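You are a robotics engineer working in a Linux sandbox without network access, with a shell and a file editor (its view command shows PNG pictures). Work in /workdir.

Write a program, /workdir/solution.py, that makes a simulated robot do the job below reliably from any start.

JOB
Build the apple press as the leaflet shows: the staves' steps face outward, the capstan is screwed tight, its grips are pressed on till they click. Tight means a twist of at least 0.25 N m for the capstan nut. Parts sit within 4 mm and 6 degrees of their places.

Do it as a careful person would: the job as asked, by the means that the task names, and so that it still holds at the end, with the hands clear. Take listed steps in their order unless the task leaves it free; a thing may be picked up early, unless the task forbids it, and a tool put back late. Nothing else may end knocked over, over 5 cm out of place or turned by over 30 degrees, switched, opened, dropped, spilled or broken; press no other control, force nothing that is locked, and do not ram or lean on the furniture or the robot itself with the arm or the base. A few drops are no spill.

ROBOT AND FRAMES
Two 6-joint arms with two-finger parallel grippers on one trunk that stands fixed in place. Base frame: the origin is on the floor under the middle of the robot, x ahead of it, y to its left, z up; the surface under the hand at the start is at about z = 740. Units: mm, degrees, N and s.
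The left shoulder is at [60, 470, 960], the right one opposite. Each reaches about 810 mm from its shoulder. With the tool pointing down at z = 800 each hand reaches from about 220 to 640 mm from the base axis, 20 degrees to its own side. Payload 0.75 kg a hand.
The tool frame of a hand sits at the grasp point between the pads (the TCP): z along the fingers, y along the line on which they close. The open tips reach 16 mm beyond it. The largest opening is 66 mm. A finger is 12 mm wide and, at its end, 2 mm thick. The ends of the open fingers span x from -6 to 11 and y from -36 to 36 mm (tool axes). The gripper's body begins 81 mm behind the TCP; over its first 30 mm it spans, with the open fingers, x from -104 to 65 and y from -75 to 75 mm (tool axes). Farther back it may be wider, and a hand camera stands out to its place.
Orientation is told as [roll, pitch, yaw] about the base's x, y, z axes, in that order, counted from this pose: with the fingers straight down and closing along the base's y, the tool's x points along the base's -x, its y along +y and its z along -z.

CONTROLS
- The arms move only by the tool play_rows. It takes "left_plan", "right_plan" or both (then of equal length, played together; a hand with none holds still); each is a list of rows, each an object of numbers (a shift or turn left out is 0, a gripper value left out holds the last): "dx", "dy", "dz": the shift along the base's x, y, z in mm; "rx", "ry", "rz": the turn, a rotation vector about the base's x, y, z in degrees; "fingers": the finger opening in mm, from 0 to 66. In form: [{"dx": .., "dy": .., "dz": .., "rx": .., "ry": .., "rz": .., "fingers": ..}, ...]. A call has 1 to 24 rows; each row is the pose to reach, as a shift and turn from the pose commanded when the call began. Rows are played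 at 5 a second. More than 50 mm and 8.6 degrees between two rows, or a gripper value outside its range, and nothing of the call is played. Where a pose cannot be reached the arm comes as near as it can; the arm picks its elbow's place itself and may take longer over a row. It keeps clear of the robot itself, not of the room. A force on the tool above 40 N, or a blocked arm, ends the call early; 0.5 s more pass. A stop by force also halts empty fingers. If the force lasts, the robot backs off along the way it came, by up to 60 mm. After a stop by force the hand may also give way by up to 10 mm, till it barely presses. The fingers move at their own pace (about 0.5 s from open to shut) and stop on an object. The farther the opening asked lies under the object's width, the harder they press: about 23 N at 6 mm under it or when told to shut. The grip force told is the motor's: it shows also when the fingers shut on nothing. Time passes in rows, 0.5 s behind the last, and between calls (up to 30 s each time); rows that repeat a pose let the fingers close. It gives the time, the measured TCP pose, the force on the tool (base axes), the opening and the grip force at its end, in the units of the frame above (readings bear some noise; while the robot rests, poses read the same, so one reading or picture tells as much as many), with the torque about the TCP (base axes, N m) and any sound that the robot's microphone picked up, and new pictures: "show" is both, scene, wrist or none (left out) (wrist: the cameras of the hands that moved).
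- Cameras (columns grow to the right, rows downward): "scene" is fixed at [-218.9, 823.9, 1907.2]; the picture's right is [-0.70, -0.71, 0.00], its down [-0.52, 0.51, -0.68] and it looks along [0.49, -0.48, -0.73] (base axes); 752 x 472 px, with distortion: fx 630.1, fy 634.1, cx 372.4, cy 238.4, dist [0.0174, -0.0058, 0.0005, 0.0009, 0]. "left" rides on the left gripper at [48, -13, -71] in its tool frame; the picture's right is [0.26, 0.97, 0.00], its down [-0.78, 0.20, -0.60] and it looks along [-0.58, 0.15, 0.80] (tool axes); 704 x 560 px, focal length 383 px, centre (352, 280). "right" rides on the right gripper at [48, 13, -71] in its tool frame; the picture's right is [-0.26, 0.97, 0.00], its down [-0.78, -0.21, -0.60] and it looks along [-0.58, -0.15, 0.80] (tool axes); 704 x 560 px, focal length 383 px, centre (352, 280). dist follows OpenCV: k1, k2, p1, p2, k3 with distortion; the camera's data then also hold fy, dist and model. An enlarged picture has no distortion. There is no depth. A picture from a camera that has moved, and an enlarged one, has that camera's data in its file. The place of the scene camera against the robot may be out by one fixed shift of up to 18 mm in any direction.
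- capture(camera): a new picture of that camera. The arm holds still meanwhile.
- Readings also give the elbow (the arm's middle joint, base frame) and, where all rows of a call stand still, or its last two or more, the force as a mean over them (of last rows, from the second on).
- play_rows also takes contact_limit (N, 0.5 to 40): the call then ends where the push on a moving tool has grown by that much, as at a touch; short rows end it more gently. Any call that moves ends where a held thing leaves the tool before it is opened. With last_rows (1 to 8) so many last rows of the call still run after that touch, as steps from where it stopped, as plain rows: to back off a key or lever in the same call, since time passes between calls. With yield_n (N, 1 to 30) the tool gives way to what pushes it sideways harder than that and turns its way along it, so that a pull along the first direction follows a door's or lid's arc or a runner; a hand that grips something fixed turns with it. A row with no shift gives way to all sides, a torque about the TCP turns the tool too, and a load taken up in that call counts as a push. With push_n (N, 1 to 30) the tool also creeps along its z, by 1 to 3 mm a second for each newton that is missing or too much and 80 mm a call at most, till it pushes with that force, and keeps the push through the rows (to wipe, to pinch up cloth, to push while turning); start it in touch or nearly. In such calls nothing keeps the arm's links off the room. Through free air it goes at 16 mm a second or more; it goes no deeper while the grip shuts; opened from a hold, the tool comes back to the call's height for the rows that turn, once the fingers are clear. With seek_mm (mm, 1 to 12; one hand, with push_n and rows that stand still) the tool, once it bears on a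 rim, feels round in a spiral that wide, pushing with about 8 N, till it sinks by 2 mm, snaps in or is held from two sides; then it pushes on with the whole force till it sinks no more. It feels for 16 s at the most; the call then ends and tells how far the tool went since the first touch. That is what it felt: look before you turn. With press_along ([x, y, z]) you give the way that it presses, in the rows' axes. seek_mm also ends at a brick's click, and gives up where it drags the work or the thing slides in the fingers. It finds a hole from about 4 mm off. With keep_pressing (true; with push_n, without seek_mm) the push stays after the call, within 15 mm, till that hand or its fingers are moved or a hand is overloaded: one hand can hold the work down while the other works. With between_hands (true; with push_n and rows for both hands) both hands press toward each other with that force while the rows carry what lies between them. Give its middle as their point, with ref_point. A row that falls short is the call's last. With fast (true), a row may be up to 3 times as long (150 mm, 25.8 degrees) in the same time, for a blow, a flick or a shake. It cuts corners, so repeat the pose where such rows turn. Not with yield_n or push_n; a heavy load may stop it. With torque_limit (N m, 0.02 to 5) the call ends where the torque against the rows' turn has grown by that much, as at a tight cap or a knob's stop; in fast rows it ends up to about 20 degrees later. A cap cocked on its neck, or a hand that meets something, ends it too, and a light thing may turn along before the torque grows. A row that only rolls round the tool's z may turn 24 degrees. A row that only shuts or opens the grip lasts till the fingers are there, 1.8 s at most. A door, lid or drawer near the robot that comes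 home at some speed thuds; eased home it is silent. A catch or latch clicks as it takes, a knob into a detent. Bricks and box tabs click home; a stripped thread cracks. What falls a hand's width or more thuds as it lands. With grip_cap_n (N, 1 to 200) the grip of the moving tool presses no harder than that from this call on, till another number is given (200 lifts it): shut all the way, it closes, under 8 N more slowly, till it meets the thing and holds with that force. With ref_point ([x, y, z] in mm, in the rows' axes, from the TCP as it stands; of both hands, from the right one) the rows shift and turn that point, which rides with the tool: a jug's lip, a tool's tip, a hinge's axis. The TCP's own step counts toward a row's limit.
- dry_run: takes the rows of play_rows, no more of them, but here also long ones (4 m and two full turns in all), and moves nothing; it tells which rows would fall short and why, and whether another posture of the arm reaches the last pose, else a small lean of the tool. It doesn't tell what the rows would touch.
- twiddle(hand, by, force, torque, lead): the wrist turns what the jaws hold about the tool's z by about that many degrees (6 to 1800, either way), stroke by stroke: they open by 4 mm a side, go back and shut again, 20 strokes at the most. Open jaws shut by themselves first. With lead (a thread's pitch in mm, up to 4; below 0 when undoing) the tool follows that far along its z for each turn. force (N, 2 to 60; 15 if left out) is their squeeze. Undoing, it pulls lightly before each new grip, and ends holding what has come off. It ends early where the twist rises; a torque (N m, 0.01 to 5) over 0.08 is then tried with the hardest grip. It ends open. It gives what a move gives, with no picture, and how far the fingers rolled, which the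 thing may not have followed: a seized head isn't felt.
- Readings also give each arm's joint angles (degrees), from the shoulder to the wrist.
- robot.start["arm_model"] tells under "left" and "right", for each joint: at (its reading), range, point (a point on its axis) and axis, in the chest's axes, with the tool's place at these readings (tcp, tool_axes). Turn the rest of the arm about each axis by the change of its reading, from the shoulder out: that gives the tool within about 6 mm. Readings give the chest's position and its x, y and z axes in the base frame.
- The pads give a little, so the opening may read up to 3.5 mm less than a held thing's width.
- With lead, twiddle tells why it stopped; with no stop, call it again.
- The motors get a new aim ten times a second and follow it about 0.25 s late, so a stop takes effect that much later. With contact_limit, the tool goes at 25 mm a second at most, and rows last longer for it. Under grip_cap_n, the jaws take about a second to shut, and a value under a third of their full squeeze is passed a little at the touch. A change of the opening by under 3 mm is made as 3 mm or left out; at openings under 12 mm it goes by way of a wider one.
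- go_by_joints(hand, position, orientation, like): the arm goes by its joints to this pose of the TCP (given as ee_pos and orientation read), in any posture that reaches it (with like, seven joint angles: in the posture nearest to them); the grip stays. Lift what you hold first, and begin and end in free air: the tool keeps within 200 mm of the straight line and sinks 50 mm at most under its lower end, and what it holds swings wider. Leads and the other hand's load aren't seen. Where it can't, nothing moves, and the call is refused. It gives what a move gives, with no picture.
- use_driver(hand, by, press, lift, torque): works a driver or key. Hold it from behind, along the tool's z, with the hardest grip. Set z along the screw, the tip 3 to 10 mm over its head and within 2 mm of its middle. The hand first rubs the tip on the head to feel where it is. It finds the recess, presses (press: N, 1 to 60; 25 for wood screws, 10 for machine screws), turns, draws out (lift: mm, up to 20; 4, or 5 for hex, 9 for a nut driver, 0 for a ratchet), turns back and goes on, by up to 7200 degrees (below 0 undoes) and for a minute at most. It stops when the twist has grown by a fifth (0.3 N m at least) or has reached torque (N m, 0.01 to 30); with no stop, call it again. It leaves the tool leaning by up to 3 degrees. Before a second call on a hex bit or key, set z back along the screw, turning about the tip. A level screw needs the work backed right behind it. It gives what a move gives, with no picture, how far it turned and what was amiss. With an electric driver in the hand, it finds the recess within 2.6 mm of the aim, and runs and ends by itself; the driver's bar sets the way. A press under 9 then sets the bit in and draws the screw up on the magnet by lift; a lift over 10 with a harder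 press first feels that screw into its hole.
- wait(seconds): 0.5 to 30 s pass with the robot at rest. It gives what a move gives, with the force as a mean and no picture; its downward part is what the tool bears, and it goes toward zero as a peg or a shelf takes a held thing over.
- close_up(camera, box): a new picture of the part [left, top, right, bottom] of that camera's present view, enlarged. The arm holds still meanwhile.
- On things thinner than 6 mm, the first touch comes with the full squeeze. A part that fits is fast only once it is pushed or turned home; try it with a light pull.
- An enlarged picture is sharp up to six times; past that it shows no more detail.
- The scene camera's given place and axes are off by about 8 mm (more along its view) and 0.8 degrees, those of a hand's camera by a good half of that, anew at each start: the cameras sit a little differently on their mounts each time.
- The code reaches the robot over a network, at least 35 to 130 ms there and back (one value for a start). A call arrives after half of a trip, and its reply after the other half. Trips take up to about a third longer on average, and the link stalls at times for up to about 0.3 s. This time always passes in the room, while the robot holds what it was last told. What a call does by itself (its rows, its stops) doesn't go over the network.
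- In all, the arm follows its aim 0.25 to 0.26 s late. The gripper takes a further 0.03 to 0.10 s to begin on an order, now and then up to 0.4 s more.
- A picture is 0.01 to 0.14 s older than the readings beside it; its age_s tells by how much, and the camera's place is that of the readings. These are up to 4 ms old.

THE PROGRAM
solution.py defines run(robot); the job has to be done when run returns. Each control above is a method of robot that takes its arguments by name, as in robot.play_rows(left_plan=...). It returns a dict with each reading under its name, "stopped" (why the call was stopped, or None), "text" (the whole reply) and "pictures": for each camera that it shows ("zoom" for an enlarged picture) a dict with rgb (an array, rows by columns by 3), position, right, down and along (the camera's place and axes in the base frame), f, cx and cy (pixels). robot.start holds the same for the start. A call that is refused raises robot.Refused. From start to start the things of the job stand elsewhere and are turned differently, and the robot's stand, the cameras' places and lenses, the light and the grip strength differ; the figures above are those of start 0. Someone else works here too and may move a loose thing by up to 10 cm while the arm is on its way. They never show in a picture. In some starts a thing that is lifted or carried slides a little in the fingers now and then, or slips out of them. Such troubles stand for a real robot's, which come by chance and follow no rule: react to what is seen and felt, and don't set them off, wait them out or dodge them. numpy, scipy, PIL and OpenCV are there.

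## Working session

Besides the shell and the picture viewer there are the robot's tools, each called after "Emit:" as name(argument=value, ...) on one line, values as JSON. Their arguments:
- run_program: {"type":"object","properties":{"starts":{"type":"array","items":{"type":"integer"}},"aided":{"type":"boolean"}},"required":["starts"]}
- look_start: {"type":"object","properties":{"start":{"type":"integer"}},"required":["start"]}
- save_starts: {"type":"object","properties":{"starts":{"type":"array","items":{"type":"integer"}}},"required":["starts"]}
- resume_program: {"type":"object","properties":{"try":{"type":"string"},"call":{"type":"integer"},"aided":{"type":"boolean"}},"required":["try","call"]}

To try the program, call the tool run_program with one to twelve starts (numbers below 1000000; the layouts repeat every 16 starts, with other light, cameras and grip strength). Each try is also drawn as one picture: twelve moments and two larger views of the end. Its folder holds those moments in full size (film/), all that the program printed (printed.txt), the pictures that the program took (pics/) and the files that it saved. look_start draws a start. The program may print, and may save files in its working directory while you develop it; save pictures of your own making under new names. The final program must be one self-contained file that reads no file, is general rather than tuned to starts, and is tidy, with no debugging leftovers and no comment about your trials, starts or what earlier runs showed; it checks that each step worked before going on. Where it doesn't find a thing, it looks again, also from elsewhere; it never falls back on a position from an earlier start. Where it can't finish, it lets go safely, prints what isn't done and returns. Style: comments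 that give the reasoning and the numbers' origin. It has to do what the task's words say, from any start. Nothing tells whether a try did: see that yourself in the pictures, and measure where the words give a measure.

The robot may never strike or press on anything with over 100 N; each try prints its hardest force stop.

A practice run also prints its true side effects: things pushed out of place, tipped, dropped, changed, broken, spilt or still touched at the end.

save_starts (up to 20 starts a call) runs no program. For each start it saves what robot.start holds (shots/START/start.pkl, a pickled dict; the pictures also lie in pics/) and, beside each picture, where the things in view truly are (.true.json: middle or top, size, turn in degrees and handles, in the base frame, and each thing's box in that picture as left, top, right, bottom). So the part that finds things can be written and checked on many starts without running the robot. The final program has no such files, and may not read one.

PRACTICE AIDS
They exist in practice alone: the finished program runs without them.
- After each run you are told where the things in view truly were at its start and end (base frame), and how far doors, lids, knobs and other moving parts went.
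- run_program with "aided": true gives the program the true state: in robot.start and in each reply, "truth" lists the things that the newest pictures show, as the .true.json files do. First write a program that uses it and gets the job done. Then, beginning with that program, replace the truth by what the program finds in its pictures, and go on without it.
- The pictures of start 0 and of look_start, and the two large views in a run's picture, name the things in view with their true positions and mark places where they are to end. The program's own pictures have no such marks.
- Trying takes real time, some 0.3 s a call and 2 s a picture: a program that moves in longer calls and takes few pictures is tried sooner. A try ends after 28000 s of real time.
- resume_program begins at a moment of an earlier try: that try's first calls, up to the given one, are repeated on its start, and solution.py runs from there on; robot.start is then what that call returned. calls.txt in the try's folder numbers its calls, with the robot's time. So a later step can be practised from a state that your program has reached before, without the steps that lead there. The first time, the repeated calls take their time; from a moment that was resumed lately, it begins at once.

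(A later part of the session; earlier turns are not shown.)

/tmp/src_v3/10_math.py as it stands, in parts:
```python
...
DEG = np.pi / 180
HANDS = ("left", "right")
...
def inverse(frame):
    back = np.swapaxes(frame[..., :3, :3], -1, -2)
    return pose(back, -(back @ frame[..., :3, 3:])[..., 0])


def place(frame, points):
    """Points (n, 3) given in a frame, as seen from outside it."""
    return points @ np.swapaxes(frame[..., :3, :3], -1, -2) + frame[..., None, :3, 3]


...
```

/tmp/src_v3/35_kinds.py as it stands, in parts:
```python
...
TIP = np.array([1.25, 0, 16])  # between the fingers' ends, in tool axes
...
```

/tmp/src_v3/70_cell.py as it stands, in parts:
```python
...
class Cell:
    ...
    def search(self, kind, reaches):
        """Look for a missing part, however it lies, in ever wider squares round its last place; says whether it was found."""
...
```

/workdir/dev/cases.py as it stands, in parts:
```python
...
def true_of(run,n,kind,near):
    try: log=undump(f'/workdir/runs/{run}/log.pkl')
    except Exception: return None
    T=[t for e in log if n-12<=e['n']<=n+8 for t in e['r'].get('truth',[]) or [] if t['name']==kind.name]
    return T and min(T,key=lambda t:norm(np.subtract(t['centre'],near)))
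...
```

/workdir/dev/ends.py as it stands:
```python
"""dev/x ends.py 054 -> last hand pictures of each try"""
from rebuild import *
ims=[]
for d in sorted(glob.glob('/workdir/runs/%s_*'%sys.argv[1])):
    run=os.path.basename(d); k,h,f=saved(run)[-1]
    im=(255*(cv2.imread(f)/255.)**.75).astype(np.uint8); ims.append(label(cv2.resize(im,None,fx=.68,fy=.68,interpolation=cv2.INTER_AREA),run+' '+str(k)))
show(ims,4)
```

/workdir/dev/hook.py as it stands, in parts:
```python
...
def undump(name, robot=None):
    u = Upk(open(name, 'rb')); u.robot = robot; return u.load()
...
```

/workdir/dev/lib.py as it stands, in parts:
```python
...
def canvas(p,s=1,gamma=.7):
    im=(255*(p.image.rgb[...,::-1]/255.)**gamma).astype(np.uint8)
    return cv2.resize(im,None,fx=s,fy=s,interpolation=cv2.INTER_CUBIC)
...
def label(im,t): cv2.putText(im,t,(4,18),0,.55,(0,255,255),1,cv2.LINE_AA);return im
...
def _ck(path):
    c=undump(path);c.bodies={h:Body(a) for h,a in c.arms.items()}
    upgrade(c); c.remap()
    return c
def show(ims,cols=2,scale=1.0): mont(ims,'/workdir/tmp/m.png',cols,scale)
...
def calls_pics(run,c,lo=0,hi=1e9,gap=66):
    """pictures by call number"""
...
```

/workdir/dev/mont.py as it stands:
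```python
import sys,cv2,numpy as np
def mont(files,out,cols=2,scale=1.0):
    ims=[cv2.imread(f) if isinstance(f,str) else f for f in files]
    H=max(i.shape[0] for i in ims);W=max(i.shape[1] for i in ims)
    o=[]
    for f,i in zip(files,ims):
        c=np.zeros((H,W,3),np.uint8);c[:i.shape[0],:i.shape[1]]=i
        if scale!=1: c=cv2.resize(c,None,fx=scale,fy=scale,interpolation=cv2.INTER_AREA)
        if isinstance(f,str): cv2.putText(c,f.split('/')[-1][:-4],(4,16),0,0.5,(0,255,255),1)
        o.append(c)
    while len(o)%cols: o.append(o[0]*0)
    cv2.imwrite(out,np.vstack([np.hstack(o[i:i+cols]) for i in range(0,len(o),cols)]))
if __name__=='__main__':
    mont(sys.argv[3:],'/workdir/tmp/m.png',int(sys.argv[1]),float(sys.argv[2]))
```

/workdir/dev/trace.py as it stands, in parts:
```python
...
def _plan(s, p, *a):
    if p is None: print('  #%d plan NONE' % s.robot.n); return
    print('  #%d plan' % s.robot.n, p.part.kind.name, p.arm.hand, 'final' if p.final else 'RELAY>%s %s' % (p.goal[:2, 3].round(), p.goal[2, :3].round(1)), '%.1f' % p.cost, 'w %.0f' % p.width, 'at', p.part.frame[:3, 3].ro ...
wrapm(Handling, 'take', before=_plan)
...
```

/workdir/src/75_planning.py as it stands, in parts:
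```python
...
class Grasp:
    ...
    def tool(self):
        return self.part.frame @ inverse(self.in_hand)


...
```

Emit:
run_program(starts=[136,137,138,139,140,141,142,143])

```text
start 136: the program ran to its end; ended at 2154 s after 874 calls; force stops 0; side effects: none; picture: runs/064_start136/film.png
truly, at the start (base frame, mm): strainer plate middle [374.0, -238.0, 747.0], turned 117.0 degrees; pressing board middle [405.0, -445.0, 754.0], turned -90.0 degrees; spacer block middle [565.0, -256.0, 753.0], turned -136.0 degrees; spacer block middle [315.0, -415.0, 753.0], turned 178.0 degrees; thrust collar middle [601.0, -467.0, 744.0], turned -158.0 degrees; stave middle [346.0, 190.0, 798.0], turned -90.0 degrees; stave middle [346.0, 110.0, 798.0], turned -90.0 degrees; stave middle [392.0, 190.0, 798.0], turned -90.0 degrees; stave middle [392.0, 110.0, 798.0], turned -90.0 degrees; stave middle [438.0, 190.0, 798.0], turned -90.0 degrees; stave middle [438.0, 110.0, 798.0], turned -90.0 degrees; stave middle [484.0, 190.0, 798.0], turned -90.0 degrees; stave middle [484.0, 110.0, 798.0], turned -90.0 degrees; basket hoop middle [606.0, 271.0, 748.0], turned 8.0 degrees; capstan nut middle [652.0, -575.0, 757.0], turned -41.0 degrees; capstan grip middle [641.0, -168.0, 753.0], turned 164.0 degrees
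truly, at the end (base frame, mm): pressing board middle [535.0, -101.0, 820.0], turned 61.0 degrees; spacer block middle [535.0, -101.0, 847.0], turned -165.0 degrees; spacer block middle [535.0, -100.0, 873.0], turned -17.0 degrees; thrust collar middle [534.0, -101.0, 890.0], turned -81.0 degrees; stave middle [582.0, -53.0, 844.0], turned 135.0 degrees; stave middle [601.0, -100.0, 844.0], turned 90.0 degrees; stave middle [535.0, -166.0, 844.0], turned 0.0 degrees; stave middle [535.0, -34.0, 844.0], turned 180.0 degrees; stave middle [580.0, -146.0, 845.0], turned 45.0 degrees; stave middle [488.0, -53.0, 845.0], turned -135.0 degrees; stave middle [489.0, -147.0, 844.0], turned -45.0 degrees; stave middle [469.0, -100.0, 844.0], turned -89.0 degrees; basket hoop middle [534.0, -100.0, 889.0], turned 0.0 degrees; capstan nut middle [535.0, -100.0, 912.0], turned 6.0 degrees; capstan grip middle [595.0, -94.0, 934.0], turned -117.0 degrees; capstan grip middle [475.0, -107.0, 934.0], turned -97.0 degrees
1.2] [ 1.1 -0.2  0. ]
     refit True [ 60.9   8.3 121.3] yaw 36.4 [-0.4 -0.6]
checkpoint 870 
== #870 t=2143 cpu=126 centre the basket (1)
     fit sight_base base 0.59/157 [-0.2  0.4  0. ] [-0. -0.  0.]
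     fit refit basket hoop 0.70/413 [-0.5  0.8 -0.3] [-0.1  0.2 -0.2]
     refit True [-0.5  0.8 88.7] yaw -0.2 [0.2 0.1]
checkpoint 872 
The press is built.
                                                                                                                                                                                                                                                                                                                                                                                                                                                                                                                                                                                                                                                                                                                                                                                                                                                                                                                                                                                                                                                                                                                                                                                                                                                                                                                                                                                                                                                                                                                                                                                                                                                                                                                                                                                                                                                                                                                                                                                                                                                                                                                                                                                    
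END left 0 calls 874 cpu 127 MB 530

start 137: the program ran to its end; ended at 2210 s after 876 calls; force stops 1, the hardest at 40 N; side effects: none; picture: runs/064_start137/film.png
truly, at the start (base frame, mm): strainer plate middle [455.0, 15.0, 747.0], turned -7.0 degrees; pressing board middle [439.0, -134.0, 754.0], turned -88.0 degrees; spacer block middle [392.0, 141.0, 753.0], turned 124.0 degrees; spacer block middle [640.0, -328.0, 753.0], turned 13.0 degrees; thrust collar middle [334.0, -172.0, 744.0], turned 130.0 degrees; stave middle [346.0, 490.0, 798.0], turned -90.0 degrees; stave middle [346.0, 410.0, 798.0], turned -90.0 degrees; stave middle [392.0, 490.0, 798.0], turned -90.0 degrees; stave middle [392.0, 410.0, 798.0], turned -90.0 degrees; stave middle [438.0, 490.0, 798.0], turned -90.0 degrees; stave middle [438.0, 410.0, 798.0], turned -90.0 degrees; stave middle [484.0, 490.0, 798.0], turned -90.0 degrees; stave middle [484.0, 410.0, 798.0], turned -90.0 degrees; basket hoop middle [692.0, 503.0, 748.0], turned -8.0 degrees; capstan nut middle [670.0, 83.0, 757.0], turned 86.0 degrees; capstan grip middle [653.0, -215.0, 753.0], turned -35.0 degrees
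truly, at the end (base frame, mm): pressing board middle [535.0, 201.0, 820.0], turned 18.0 degrees; spacer block middle [535.0, 201.0, 847.0], turned 46.0 degrees; spacer block middle [535.0, 201.0, 873.0], turned 118.0 degrees; thrust collar middle [535.0, 201.0, 890.0], turned 130.0 degrees; stave middle [489.0, 153.0, 844.0], turned -45.0 degrees; stave middle [469.0, 200.0, 844.0], turned -90.0 degrees; stave middle [535.0, 266.0, 844.0], turned 180.0 degrees; stave middle [581.0, 153.0, 844.0], turned 45.0 degrees; stave middle [600.0, 200.0, 845.0], turned 90.0 degrees; stave middle [488.0, 247.0, 844.0], turned -135.0 degrees; stave middle [535.0, 134.0, 844.0], turned 0.0 degrees; stave middle [582.0, 247.0, 845.0], turned 135.0 degrees; basket hoop middle [536.0, 200.0, 889.0], turned -45.0 degrees; capstan nut middle [535.0, 200.0, 912.0], turned 95.0 degrees; capstan grip middle [529.0, 260.0, 934.0], turned 120.0 degrees; capstan grip middle [541.0, 140.0, 934.0], turned -60.0 degrees
 ] [-0.7  0.4 -0. ]
     refit True [  5.8 -60.3 121.2] yaw -54.6 [-0.3  0. ]
checkpoint 872 
== #872 t=2199 cpu=141 centre the basket (1)
     fit sight_base base 0.43/195 [-0.  -0.2 -0. ] [ 0. -0.  0.]
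     fit refit basket hoop 0.71/336 [ 0.6 -0.1 -0.4] [-0.1 -0.   0. ]
     refit True [ 0.6 -0.1 88.6] yaw 0.0 [-0.   0.1]
checkpoint 874 
The press is built.
                                                                                                                                                                                                                                                                                                                                                                                                                                                                                                                                                                                                                                                                                                                                                                                                                                                                                                                                                                                                                                                                                                                                                                                                                                                                                                                                                                                                                                                                                                                                                                                                                                                                                                                                                                                                                                                                                                                                                                                                                                                                                                                                                                                    
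END left 0 calls 876 cpu 141 MB 538

start 138: the program ran to its end; ended at 1803 s after 736 calls; force stops 0; side effects: none; picture: runs/064_start138/film.png
truly, at the start (base frame, mm): strainer plate middle [304.0, 30.0, 747.0], turned 115.0 degrees; pressing board middle [400.0, -333.0, 754.0], turned -174.0 degrees; spacer block middle [410.0, -122.0, 753.0], turned 16.0 degrees; spacer block middle [333.0, -218.0, 753.0], turned -103.0 degrees; thrust collar middle [576.0, 11.0, 744.0], turned -82.0 degrees; stave middle [296.0, 440.0, 798.0], turned -90.0 degrees; stave middle [296.0, 360.0, 798.0], turned -90.0 degrees; stave middle [342.0, 440.0, 798.0], turned -90.0 degrees; stave middle [342.0, 360.0, 798.0], turned -90.0 degrees; stave middle [388.0, 440.0, 798.0], turned -90.0 degrees; stave middle [388.0, 360.0, 798.0], turned -90.0 degrees; stave middle [434.0, 440.0, 798.0], turned -90.0 degrees; stave middle [434.0, 360.0, 798.0], turned -90.0 degrees; basket hoop middle [575.0, 327.0, 748.0], turned -25.0 degrees; capstan nut middle [563.0, -99.0, 757.0], turned -93.0 degrees; capstan grip middle [502.0, -370.0, 753.0], turned -140.0 degrees
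truly, at the end (base frame, mm): pressing board middle [485.0, 151.0, 820.0], turned 147.0 degrees; spacer block middle [486.0, 150.0, 847.0], turned -30.0 degrees; spacer block middle [485.0, 150.0, 873.0], turned 149.0 degrees; thrust collar middle [485.0, 150.0, 890.0], turned 6.0 degrees; stave middle [485.0, 84.0, 844.0], turned 0.0 degrees; stave middle [438.0, 104.0, 844.0], turned -45.0 degrees; stave middle [420.0, 151.0, 845.0], turned -90.0 degrees; stave middle [531.0, 104.0, 845.0], turned 45.0 degrees; stave middle [438.0, 197.0, 844.0], turned -135.0 degrees; stave middle [485.0, 216.0, 844.0], turned -180.0 degrees; stave middle [532.0, 197.0, 844.0], turned 135.0 degrees; stave middle [551.0, 150.0, 844.0], turned 90.0 degrees; basket hoop middle [485.0, 150.0, 889.0], turned -45.0 degrees; capstan nut middle [485.0, 150.0, 912.0], turned -84.0 degrees; capstan grip middle [491.0, 90.0, 934.0], turned -161.0 degrees; capstan grip middle [479.0, 210.0, 934.0], turned -137.0 degrees
.5  1.1] [-0.8  0.  -0. ]
     refit True [ -5.6  59.6 122.8] yaw 20.7 [-0.3  0.1]
checkpoint 732 
== #732 t=1793 cpu=96 centre the basket (1)
     fit sight_base base 0.67/152 [-0.1  0.1 -0.1] [-0. -0. -0.]
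     fit refit basket hoop 0.74/392 [ 0.4 -0.4 -0.5] [0.  0.1 0.1]
     refit True [ 0.4 -0.4 88.5] yaw 0.1 [ 0.1 -0. ]
checkpoint 734 
The press is built.
                                                                                                                                                                                                                                                                                                                                                                                                                                                                                                                                                                                                                                                                                                                                                                                                                                                                                                                                                                                                                                                                                                                                                                                                                                                                                                                                                                                                                                                                                                                                                                                                                                                                                                                                                                                                                                                                                                                                                                                                                                                                                                                                                                                    
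END left 0 calls 736 cpu 97 MB 434

start 139: the program ran to its end; ended at 1702 s after 674 calls; force stops 0; side effects: none; picture: runs/064_start139/film.png
truly, at the start (base frame, mm): strainer plate middle [352.0, -260.0, 747.0], turned 155.0 degrees; pressing board middle [723.0, -356.0, 754.0], turned 15.0 degrees; spacer block middle [317.0, 140.0, 753.0], turned -127.0 degrees; spacer block middle [358.0, -7.0, 753.0], turned -91.0 degrees; thrust collar middle [638.0, 48.0, 744.0], turned -61.0 degrees; stave middle [296.0, 390.0, 798.0], turned -90.0 degrees; stave middle [296.0, 310.0, 798.0], turned -90.0 degrees; stave middle [342.0, 390.0, 798.0], turned -90.0 degrees; stave middle [342.0, 310.0, 798.0], turned -90.0 degrees; stave middle [388.0, 390.0, 798.0], turned -90.0 degrees; stave middle [388.0, 310.0, 798.0], turned -90.0 degrees; stave middle [434.0, 390.0, 798.0], turned -90.0 degrees; stave middle [434.0, 310.0, 798.0], turned -90.0 degrees; basket hoop middle [691.0, 357.0, 748.0], turned -126.0 degrees; capstan nut middle [562.0, -90.0, 757.0], turned 166.0 degrees; capstan grip middle [485.0, -346.0, 753.0], turned 138.0 degrees
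truly, at the end (base frame, mm): pressing board middle [485.0, 99.0, 820.0], turned 38.0 degrees; spacer block middle [485.0, 101.0, 873.0], turned 172.0 degrees; thrust collar middle [485.0, 100.0, 890.0], turned -54.0 degrees; stave middle [438.0, 53.0, 845.0], turned -45.0 degrees; stave middle [419.0, 100.0, 845.0], turned -90.0 degrees; stave middle [485.0, 34.0, 844.0], turned 0.0 degrees; stave middle [532.0, 53.0, 844.0], turned 45.0 degrees; stave middle [438.0, 147.0, 844.0], turned -135.0 degrees; stave middle [485.0, 166.0, 844.0], turned -180.0 degrees; stave middle [551.0, 100.0, 845.0], turned 90.0 degrees; stave middle [531.0, 146.0, 845.0], turned 135.0 degrees; basket hoop middle [484.0, 100.0, 889.0], turned -180.0 degrees; capstan nut middle [485.0, 100.0, 912.0], turned 156.0 degrees; capstan grip middle [430.0, 124.0, 934.0], turned -157.0 degrees; capstan grip middle [540.0, 76.0, 934.0], turned -97.0 degrees
-0.4] [ 0.3  0.  -0. ]
     refit True [ 55.6 -24.2 119.2] yaw 81.5 [ 0.2 -0.2]
checkpoint 670 
== #670 t=1690 cpu=99 centre the basket (1)
     fit sight_base base 0.43/197 [-0.2  0.1 -0. ] [-0. -0.  0.]
     fit refit basket hoop 0.73/361 [-1.1  0.5  0. ] [0.2 0.2 0.5]
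     refit True [-1.1  0.5 89. ] yaw -44.5 [ 0.2 -0.2]
checkpoint 672 
The press is built.
                                                                                                                                                                                                                                                                                                                                                                                                                                                                                                                                                                                                                                                                                                                                                                                                                                                                                                                                                                                                                                                                                                                                                                                                                                                                                                                                                                                                                                                                                                                                                                                                                                                                                                                                                                                                                                                                                                                                                                                                                                                                                                                                                                                    
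END left 0 calls 674 cpu 100 MB 515

start 140: the program ran to its end; ended at 1866 s after 724 calls; force stops 0; side effects: none; picture: runs/064_start140/film.png
truly, at the start (base frame, mm): strainer plate middle [382.0, -19.0, 747.0], turned -15.0 degrees; pressing board middle [373.0, -376.0, 754.0], turned -60.0 degrees; spacer block middle [668.0, 207.0, 753.0], turned 93.0 degrees; spacer block middle [576.0, -347.0, 753.0], turned 86.0 degrees; thrust collar middle [604.0, -433.0, 744.0], turned -25.0 degrees; stave middle [346.0, 340.0, 798.0], turned -90.0 degrees; stave middle [346.0, 260.0, 798.0], turned -90.0 degrees; stave middle [392.0, 340.0, 798.0], turned -90.0 degrees; stave middle [392.0, 260.0, 798.0], turned -90.0 degrees; stave middle [438.0, 340.0, 798.0], turned -90.0 degrees; stave middle [438.0, 260.0, 798.0], turned -90.0 degrees; stave middle [484.0, 340.0, 798.0], turned -90.0 degrees; stave middle [484.0, 260.0, 798.0], turned -90.0 degrees; basket hoop middle [606.0, 409.0, 748.0], turned 126.0 degrees; capstan nut middle [594.0, -219.0, 757.0], turned 109.0 degrees; capstan grip middle [489.0, -238.0, 753.0], turned 106.0 degrees
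truly, at the end (base frame, mm): strainer plate middle [535.0, 51.0, 799.0], turned -91.0 degrees; pressing board middle [535.0, 50.0, 820.0], turned -154.0 degrees; spacer block middle [534.0, 50.0, 847.0], turned 96.0 degrees; spacer block middle [535.0, 50.0, 873.0], turned 36.0 degrees; thrust collar middle [534.0, 50.0, 890.0], turned -55.0 degrees; stave middle [488.0, 3.0, 845.0], turned -45.0 degrees; stave middle [469.0, 50.0, 844.0], turned -90.0 degrees; stave middle [601.0, 50.0, 844.0], turned 90.0 degrees; stave middle [488.0, 96.0, 844.0], turned -135.0 degrees; stave middle [535.0, 116.0, 844.0], turned 180.0 degrees; stave middle [535.0, -17.0, 844.0], turned 0.0 degrees; stave middle [581.0, 97.0, 845.0], turned 135.0 degrees; stave middle [582.0, 3.0, 845.0], turned 45.0 degrees; basket hoop middle [536.0, 49.0, 889.0], turned 135.0 degrees; capstan nut middle [535.0, 50.0, 912.0], turned 20.0 degrees; capstan grip middle [479.0, 29.0, 934.0], turned -175.0 degrees
] [-0.3 -0.2 -0. ]
     refit True [ 56.7  20.2 121.9] yaw -39.3 [-0.7  0.5]
checkpoint 720 
== #720 t=1855 cpu=105 centre the basket (1)
     fit sight_base base 0.66/146 [-0.2  0.1 -0.1] [-0. -0.  0.]
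     fit refit basket hoop 0.70/382 [ 1.1 -0.6 -0.3] [-0.2 -0.  -0.5]
     refit True [ 1.1 -0.6 88.7] yaw 44.5 [-0.   0.2]
checkpoint 722 
The press is built.
                                                                                                                                                                                                                                                                                                                                                                                                                                                                                                                                                                                                                                                                                                                                                                                                                                                                                                                                                                                                                                                                                                                                                                                                                                                                                                                                                                                                                                                                                                                                                                                                                                                                                                                                                                                                                                                                                                                                                                                                                                                                                                                                                                                    
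END left 0 calls 724 cpu 106 MB 525

start 141: the program ran to its end; ended at 1868 s after 767 calls; force stops 0; side effects: none; picture: runs/064_start141/film.png
truly, at the start (base frame, mm): strainer plate middle [452.0, -312.0, 747.0], turned -14.0 degrees; pressing board middle [505.0, -507.0, 754.0], turned 129.0 degrees; spacer block middle [361.0, -515.0, 753.0], turned 84.0 degrees; spacer block middle [319.0, 14.0, 753.0], turned -20.0 degrees; thrust collar middle [601.0, -141.0, 744.0], turned 111.0 degrees; stave middle [296.0, 240.0, 798.0], turned -90.0 degrees; stave middle [296.0, 160.0, 798.0], turned -90.0 degrees; stave middle [342.0, 240.0, 798.0], turned -90.0 degrees; stave middle [342.0, 160.0, 798.0], turned -90.0 degrees; stave middle [388.0, 240.0, 798.0], turned -90.0 degrees; stave middle [388.0, 160.0, 798.0], turned -90.0 degrees; stave middle [434.0, 240.0, 798.0], turned -90.0 degrees; stave middle [434.0, 160.0, 798.0], turned -90.0 degrees; basket hoop middle [622.0, 325.0, 748.0], turned -53.0 degrees; capstan nut middle [599.0, -312.0, 757.0], turned -122.0 degrees; capstan grip middle [734.0, -320.0, 753.0], turned 65.0 degrees
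truly, at the end (base frame, mm): pressing board middle [485.0, -50.0, 820.0], turned 114.0 degrees; spacer block middle [486.0, -50.0, 847.0], turned -5.0 degrees; spacer block middle [485.0, -50.0, 873.0], turned 26.0 degrees; thrust collar middle [485.0, -51.0, 890.0], turned 111.0 degrees; stave middle [548.0, -50.0, 845.0], turned 90.0 degrees; stave middle [439.0, -3.0, 844.0], turned -135.0 degrees; stave middle [485.0, 13.0, 845.0], turned 180.0 degrees; stave middle [419.0, -49.0, 844.0], turned -90.0 degrees; stave middle [529.0, -5.0, 845.0], turned 135.0 degrees; stave middle [532.0, -96.0, 844.0], turned 45.0 degrees; stave middle [485.0, -116.0, 844.0], turned 0.0 degrees; stave middle [439.0, -97.0, 844.0], turned -45.0 degrees; basket hoop middle [485.0, -51.0, 889.0], turned -45.0 degrees; capstan nut middle [485.0, -50.0, 912.0], turned -174.0 degrees; capstan grip middle [545.0, -44.0, 934.0], turned -142.0 degrees; capstan grip middle [425.0, -56.0, 934.0], turned -107.0 degrees
8.1] yaw 45.0 [ 0.1 -0.2]
     fit refit basket hoop 0.86/74 [ 0.7  0.6 -0. ] [0. 0. 0.]
     refit True [ 0.2 -0.4 88.1] yaw 45.1 [ 0.1 -0.2]
     fit sight_base base 0.57/179 [-0.1 -0.3 -0.1] [0. 0. 0.]
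     fit refit basket hoop 0.71/373 [-0.2 -0.7  0.6] [-0.3 -0.   0. ]
     refit True [-0.  -1.1 88.7] yaw 45.1 [0.1 0. ]
checkpoint 765 
The press is built.
                                                                                                                                                                                                                                                                                                                                                                                                                                                                                                                                                                                                                                                                                                                                                                                                                                                                                                                                                                                                                                                                                                                                                                                                                                                                                                                                                                                                                                                                                                                                                                                                                                                                                                                                                                                                                                                                                                                                                                                                                                                                                                                                                                                    
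END left 0 calls 767 cpu 113 MB 577

start 142: the program ran to its end; ended at 2017 s after 811 calls; force stops 0; side effects: none; picture: runs/064_start142/film.png
truly, at the start (base frame, mm): strainer plate middle [388.0, 7.0, 747.0], turned 131.0 degrees; pressing board middle [318.0, -261.0, 754.0], turned 171.0 degrees; spacer block middle [672.0, -298.0, 753.0], turned -118.0 degrees; spacer block middle [546.0, -229.0, 753.0], turned 161.0 degrees; thrust collar middle [522.0, -56.0, 744.0], turned 62.0 degrees; stave middle [296.0, 440.0, 798.0], turned -90.0 degrees; stave middle [296.0, 360.0, 798.0], turned -90.0 degrees; stave middle [342.0, 440.0, 798.0], turned -90.0 degrees; stave middle [342.0, 360.0, 798.0], turned -90.0 degrees; stave middle [388.0, 440.0, 798.0], turned -90.0 degrees; stave middle [388.0, 360.0, 798.0], turned -90.0 degrees; stave middle [434.0, 440.0, 798.0], turned -90.0 degrees; stave middle [434.0, 360.0, 798.0], turned -90.0 degrees; basket hoop middle [584.0, 423.0, 748.0], turned -180.0 degrees; capstan nut middle [655.0, -84.0, 757.0], turned 56.0 degrees; capstan grip middle [501.0, 30.0, 753.0], turned -150.0 degrees
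truly, at the end (base frame, mm): pressing board middle [485.0, 149.0, 820.0], turned -31.0 degrees; spacer block middle [484.0, 149.0, 873.0], turned -149.0 degrees; spacer block middle [485.0, 150.0, 847.0], turned 165.0 degrees; thrust collar middle [485.0, 150.0, 890.0], turned 44.0 degrees; stave middle [485.0, 83.0, 844.0], turned 0.0 degrees; stave middle [439.0, 103.0, 844.0], turned -45.0 degrees; stave middle [419.0, 150.0, 844.0], turned -90.0 degrees; stave middle [439.0, 197.0, 844.0], turned -135.0 degrees; stave middle [485.0, 216.0, 844.0], turned -180.0 degrees; stave middle [531.0, 103.0, 844.0], turned 45.0 degrees; stave middle [532.0, 196.0, 845.0], turned 135.0 degrees; stave middle [551.0, 150.0, 845.0], turned 90.0 degrees; basket hoop middle [485.0, 150.0, 889.0], turned -179.0 degrees; capstan nut middle [485.0, 150.0, 912.0], turned 65.0 degrees; capstan grip middle [511.0, 204.0, 934.0], turned 153.0 degrees; capstan grip middle [460.0, 96.0, 934.0], turned -100.0 degrees
-0.5] [ 0.1  0.2 -0. ]
     refit True [ 26.1  54.9 120.5] yaw -100.3 [0.3 0. ]
checkpoint 807 
== #807 t=2005 cpu=127 centre the basket (1)
     fit sight_base base 0.48/195 [-0.1 -0.1  0. ] [ 0. -0. -0.]
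     fit refit basket hoop 0.73/361 [ 0.6  0.2 -0.5] [-0.1  0.   0.7]
     refit True [ 0.6  0.2 88.5] yaw 0.7 [0.  0.1]
checkpoint 809 
The press is built.
                                                                                                                                                                                                                                                                                                                                                                                                                                                                                                                                                                                                                                                                                                                                                                                                                                                                                                                                                                                                                                                                                                                                                                                                                                                                                                                                                                                                                                                                                                                                                                                                                                                                                                                                                                                                                                                                                                                                                                                                                                                                                                                                                                                    
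END left 0 calls 811 cpu 128 MB 597

start 143: the program ran to its end; ended at 1694 s after 676 calls; force stops 0; side effects: none; picture: runs/064_start143/film.png
truly, at the start (base frame, mm): strainer plate middle [387.0, 145.0, 747.0], turned -79.0 degrees; pressing board middle [396.0, -118.0, 754.0], turned -69.0 degrees; spacer block middle [543.0, -65.0, 753.0], turned -133.0 degrees; spacer block middle [434.0, -360.0, 753.0], turned -155.0 degrees; thrust collar middle [644.0, -51.0, 744.0], turned 81.0 degrees; stave middle [346.0, 390.0, 798.0], turned -90.0 degrees; stave middle [346.0, 310.0, 798.0], turned -90.0 degrees; stave middle [392.0, 390.0, 798.0], turned -90.0 degrees; stave middle [392.0, 310.0, 798.0], turned -90.0 degrees; stave middle [438.0, 390.0, 798.0], turned -90.0 degrees; stave middle [438.0, 310.0, 798.0], turned -90.0 degrees; stave middle [484.0, 390.0, 798.0], turned -90.0 degrees; stave middle [484.0, 310.0, 798.0], turned -90.0 degrees; basket hoop middle [660.0, 455.0, 748.0], turned 94.0 degrees; capstan nut middle [584.0, -325.0, 757.0], turned 117.0 degrees; capstan grip middle [441.0, -236.0, 753.0], turned 122.0 degrees
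truly, at the end (base frame, mm): strainer plate middle [534.0, 100.0, 799.0], turned -91.0 degrees; pressing board middle [535.0, 101.0, 820.0], turned 21.0 degrees; spacer block middle [535.0, 100.0, 873.0], turned -165.0 degrees; spacer block middle [534.0, 100.0, 847.0], turned 129.0 degrees; thrust collar middle [534.0, 100.0, 890.0], turned 81.0 degrees; stave middle [488.0, 53.0, 844.0], turned -45.0 degrees; stave middle [582.0, 53.0, 844.0], turned 45.0 degrees; stave middle [601.0, 100.0, 845.0], turned 90.0 degrees; stave middle [535.0, 34.0, 844.0], turned 1.0 degrees; stave middle [469.0, 99.0, 844.0], turned -90.0 degrees; stave middle [535.0, 166.0, 844.0], turned -180.0 degrees; stave middle [582.0, 147.0, 844.0], turned 135.0 degrees; stave middle [489.0, 146.0, 845.0], turned -135.0 degrees; basket hoop middle [535.0, 100.0, 889.0], turned 46.0 degrees; capstan nut middle [535.0, 100.0, 912.0], turned 65.0 degrees; capstan grip middle [509.0, 46.0, 934.0], turned -101.0 degrees
 88.3] yaw -45.2 [0.  0.5]
     fit refit basket hoop 0.88/81 [ 1.5 -1.   0. ] [0.1 0.1 0.5]
     refit True [-0.2 -1.  88.3] yaw -44.7 [0.2 0.4]
     fit sight_base base 0.55/127 [-0.1  0.4 -0. ] [-0. -0. -0.]
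     fit refit basket hoop 0.70/418 [0.2 1.2 0.4] [0.3 0.1 0. ]
     refit True [-0.1  0.2 88.7] yaw -44.7 [0.2 0.1]
checkpoint 674 
The press is built.
                                                                                                                                                                                                                                                                                                                                                                                                                                                                                                                                                                                                                                                                                                                                                                                                                                                                                                                                                                                                                                                                                                                                                                                                                                                                                                                                                                                                                                                                                                                                                                                                                                                                                                                                                                                                                                                                                                                                                                                                                                                                                                                                                                                    
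END left 0 calls 676 cpu 97 MB 428
```

```bash
cd /workdir; for d in runs/064_*; do grep -H "^Trying" $d/printed.txt | sed 's/runs\///; s/\/printed.txt//; s/; the commanded pose.*//; s/stopped in row [0-9]* ([a-z]* hand): //' ; done | cut -c1-190; for s in 141 143; do echo "=== $s"; sed -n '/put the hoop on/,$p' runs/064_start$s/printed.txt | grep -E "^==|plan|down|wind|Trying|refit basket|#[0-9]+ play" | cut -c1-150 | head -50; done
```

```text
064_start136:Trying to put the strainer plate on the spindle: things round the strainer plate aren't where they were.
064_start138:Trying to press the grip on till it clicks: the grip doesn't click.
064_start140:Trying to put the spacer block on the spindle: things round the spacer block aren't where they were.
064_start141:Trying to stand a stave in a slot: things round the stave aren't where they were.
064_start141:Trying to put the hoop on the staves: the left arm was stopped: the held thing left the tool
064_start141:Trying to put a grip on the capstan: things round the capstan grip aren't where they were.
064_start142:Trying to put the thrust collar on the spindle: the left arm was stopped: the held thing left the tool
064_start142:Trying to put the hoop on the staves: the left arm was stopped: the held thing left the tool
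=== 141
== #449 t=1105 cpu=77 put the hoop on the staves (8)
  #449 plan basket hoop left final 2.6 w 4 at [620. 325. 738.] lean 40/40
  #460 play_rows stopped in row 7 (left hand): the held thing left the tool; the commanded pose is now the measured one []
Trying to put the hoop on the staves: the left arm was stopped: stopped in row 7 (left hand): the held thing left the tool; the commanded pose is now 
== #463 t=1139 cpu=78 put the hoop on the staves (8)
  #478 plan basket hoop left final 2.5 w 4 at [618. 327. 739.] lean 40/40
    #498 down [1.8 0.1 9.7] gap 3.4
     fit refit basket hoop 0.87/197 [-1.5 -2.7 -0.5] [-0.1 -0.  -0.4]
== #502 t=1235 cpu=91 put the capstan nut on the spindle (7)
  #502 plan capstan nut right final 1.3 w 30 at [ 597. -311.  739.] lean 30/30
    #525 down [-0.   0.1  0.1] gap 29.4
== #528 t=1295 cpu=94 screw the capstan nut tight (6)
    #626 wind False
    #637 wind True
== #640 t=1583 cpu=98 put a grip on the capstan (5)
  #640 plan capstan grip right final 1.4 w 25 at [ 321. -436.  751.] lean 40/48
Trying to put a grip on the capstan: things round the capstan grip aren't where they were.
== #643 t=1590 cpu=99 put a grip on the capstan (5)
  #643 plan capstan grip right final 2.7 w 25 at [ 344. -402.  751.] lean 10/98
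    #663 down [-0.8 -0.2  3.2] gap 24.1
== #666 t=1646 cpu=102 press the grip on till it clicks (5)
  #673 play_rows None ['heard: snap']
== #674 t=1670 cpu=102 put a grip on the capstan (4)
  #674 plan capstan grip right RELAY>[ 460. -482.] [-0.7 -0.7  0. ] 6.1 w 40 at [ 740. -301.  751.] lean 50/5
  #695 plan capstan grip right final 1.5 w 25 at [ 458. -482.  751.] lean 20/68
    #716 down [-0.5  0.3  2.9] gap 23.8
== #719 t=1772 cpu=108 press the grip on till it clicks (4)
  #729 play_rows None ['heard: snap']
== #730 t=1797 cpu=108 try the nut with the grips on (3)
    #737 wind True
== #739 t=1817 cpu=109 see that the grips are still on (2)
== #741 t=1820 cpu=109 centre the basket (1)
     fit refit basket hoop 0.77/409 [-0.6 -2.7 -0.6] [-0.  -0.2 -0.3]
     fit refit basket hoop 0.81/78 [-0.3  0.7 -0.2] [ 0.2  0.1 -0.1]
     fit refit basket hoop 0.83/80 [-0.2  0.1 -0. ] [ 0.  0. -0.]
     fit refit basket hoop 0.86/75 [-0.   0.1 -0. ] [ 0.   0.1 -0. ]
     fit refit basket hoop 0.83/77 [ 0.1 -0.  -0. ] [0.  0.1 0. ]
     fit refit basket hoop 0.83/74 [-0.  -0.1 -0. ] [0. 0. 0.]
     fit refit basket hoop 0.82/77 [0.6 1.  0. ] [-0.1  0.   0.3]
     fit refit basket hoop 0.86/74 [ 0.7  0.6 -0. ] [0. 0. 0.]
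     fit refit basket hoop 0.71/373 [-0.2 -0.7  0.6] [-0.3 -0.   0. ]
=== 143
== #386 t=964 cpu=73 put the hoop on the staves (8)
  #386 plan basket hoop left final 2.0 w 4 at [649. 461. 738.] lean 1/0
    #404 down [-0.8  0.8  8.3] gap 3.6
     fit refit basket hoop 0.79/214 [-2.4  0.7 -0.3] [-0.2  0.3 -0.2]
== #408 t=1011 cpu=76 put the capstan nut on the spindle (7)
  #408 plan capstan nut right final 2.9 w 8 at [ 583. -318.  739.] lean 60/60
    #437 down [ 1.3 -0.6 -1.3] gap 7.6
== #440 t=1092 cpu=80 screw the capstan nut tight (6)
    #540 wind True
== #543 t=1382 cpu=85 put a grip on the capstan (5)
  #543 plan capstan grip right final 1.5 w 25 at [ 427. -215.  752.] lean 10/78
    #574 down [0.6 0.4 4.7] gap 23.8
== #577 t=1458 cpu=87 press the grip on till it clicks (5)
  #588 play_rows None ['heard: snap']
== #589 t=1494 cpu=88 put a grip on the capstan (4)
  #589 plan capstan grip right RELAY>[385.  -1.] [0. 0. 1.] 4.1 w 25 at [ 588. -182.  752.] lean 40/48
  #610 plan capstan grip left final 1.2 w 25 at [386.   0. 740.] lean 28/28
    #630 down [ 0.1 -0.7  2.1] gap 23.8
== #633 t=1606 cpu=93 press the grip on till it clicks (4)
  #639 play_rows None ['heard: snap']
== #640 t=1621 cpu=93 try the nut with the grips on (3)
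    #647 wind True
== #649 t=1644 cpu=93 see that the grips are still on (2)
== #651 t=1646 cpu=94 centre the basket (1)
     fit refit basket hoop 0.72/297 [-1.6  1.9 -0.5] [-0.3  0.2 -0.4]
     fit refit basket hoop 0.81/81 [-0.3 -1.6 -0.1] [-0.  -0.2  0.2]
     fit refit basket hoop 0.83/86 [-0.  -0.3 -0.2] [-0. -0.  0.]
     fit refit basket hoop 0.87/82 [-0.1  0.1 -0.1] [-0.1  0.  -0. ]
     fit refit basket hoop 0.87/84 [ 0.2 -0.2  0. ] [ 0.  0. -0.]
     fit refit basket hoop 0.90/82 [-0.   0.3 -0.1] [-0. -0.  0.]
     fit refit basket hoop 0.89/81 [ 0.1 -0.2  0.1] [-0.1  0.  -0. ]
     fit refit basket hoop 0.88/81 [ 1.5 -1.   0. ] [0.1 0.1 0.5]
     fit refit basket hoop 0.70/418 [0.2 1.2 0.4] [0.3 0.1 0. ]
```

```bash
cd /workdir && dev/x ends.py 064
```

```text
(no output)
```

View /workdir/tmp/m.png

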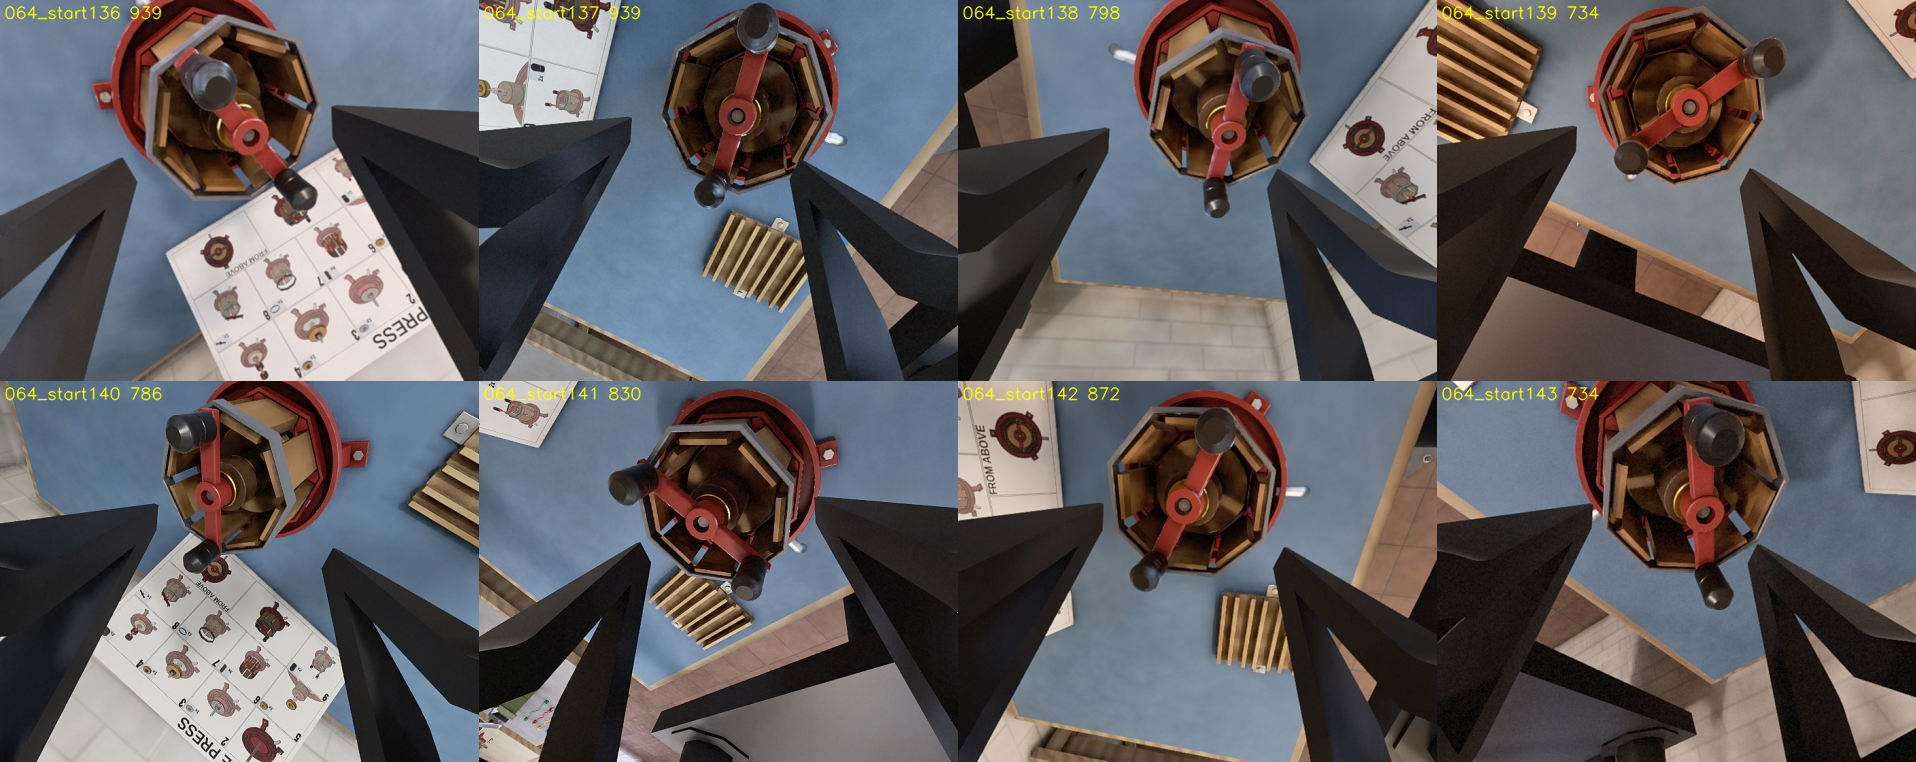

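```bash
cd /workdir && cat > /tmp/e.py <<'E'
from lib import *
import re,os
ims=[]
for d in sorted(glob.glob('/workdir/runs/064_*')):
    txt=open(d+'/printed.txt').read()
    seg=txt[txt.rindex('put the hoop on the staves ('):]
    m=re.search(r'#(\d+) down (\[.*?\])',seg); n=int(m.group(1))
    k=int(re.search(r'checkpoint (\d+)',seg[m.end():]).group(1))
    after=re.search(r'refit True (.*)',seg[m.end():]).group(1)
    c=undump(d+'/ck_%04d.pkl'%k); L=undump(d+'/log.pkl')
    out=[]
    for j in (n-2,n-1,n,n+1,n+2):
        e=L[j-1]; hs=[h for h in HANDS if h+'_plan' in e['kw']]
        if not hs: continue
        hand=hs[0]; a=c.arms[hand]; a.reply.update({k:v for k,v in e['r'].items() if k.startswith(hand)})
        ends=place(inverse(c.base)@a.tool,TIP+[[6,0,0],[-6,0,0]]); out.append((ends[:,2].min().round(1),*ends[:,:2].mean(0).round(1)))
    print(os.path.basename(d),n,m.group(2),'lean %.0f'%(np.arccos(-a.tool[2,2])/DEG),after,'\n    ',[tuple(map(float,o)) for o in out])
    if d[-3:] in('141','143'):
        c=_ck(d+'/ck_%04d.pkl'%k) if 0 else c
        for q,p in calls_pics(os.path.basename(d),c,n-14,n+6)[-3:]: ims.append(label(canvas(p,.9),f'{d[-3:]} {q}'))
show(ims,3)
E
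dev/x /tmp/e.py
```

```text
064_start136 610 [0.1 0.  9.7] lean 50 [-0.7 -0.4 88. ] yaw -0.1 [-0. -0.] 
     [(114.0, -71.7, -4.8), (106.1, -70.9, -5.2), (111.3, -70.8, -6.6), (110.8, -70.9, -6.5), (112.1, -69.7, -6.1)]
064_start137 573 [ 1.2 -0.5 10.3] lean 3 [ 0.5 -0.  88.6] yaw 0.1 [-0.2 -0.2] 
     [(119.5, -49.4, 50.7), (106.9, -49.5, 51.0), (108.7, -48.2, 50.1), (108.7, -47.7, 49.9), (108.9, -47.6, 50.0)]
064_start138 446 [ 0.9 -0.7 11. ] lean 2 [ 0.3  0.1 88.5] yaw 0.1 [-0.1 -0.1] 
     [(117.0, -49.9, 50.0), (106.8, -50.0, 50.9), (108.7, -48.0, 49.3), (108.9, -48.4, 49.7), (109.2, -48.3, 49.8)]
064_start139 424 [-0.8 -0.4  9.1] lean 1 [-0.5  0.  88.2] yaw -44.6 [-0.  -0.3] 
     [(116.8, -49.9, 49.8), (104.2, -50.5, 50.1), (105.1, -51.0, 49.4), (107.2, -51.0, 49.5), (107.4, -50.4, 49.0)]
064_start140 457 [ 0.3 -0.2 10.9] lean 18 [ 0.4 -0.1 87.1] yaw 44.7 [-0.2 -0.1] 
     [(117.6, -69.9, -3.3), (108.6, -70.3, -2.9), (109.1, -69.7, -3.5), (109.3, -69.6, -3.5), (109.6, -69.5, -3.5)]
064_start141 498 [1.8 0.1 9.7] lean 40 [-1.5 -2.7 88.5] yaw 44.6 [-0.   0.1] 
     [(115.9, -68.2, -4.3), (106.7, -68.7, -4.7), (105.9, -68.8, -5.8), (107.4, -68.4, -5.4), (107.7, -68.2, -5.6)]
064_start142 528 [ 0.3 -0.2  9.2] lean 3 [ 0.3  0.1 88.6] yaw 0.7 [-0.   0.1] 
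     [(119.2, -50.0, 48.6), (106.9, -51.3, 49.6), (107.4, -49.9, 48.8), (107.7, -49.9, 48.7), (107.7, -49.9, 48.8)]
064_start143 404 [-0.8  0.8  8.3] lean 2 [-2.4  0.7 88.7] yaw -45.2 [0.3 0.2] 
     [(119.1, -49.4, 49.8), (108.3, -50.3, 50.5), (107.8, -50.3, 50.7), (108.0, -50.6, 51.0), (108.1, -50.3, 50.7)]
```

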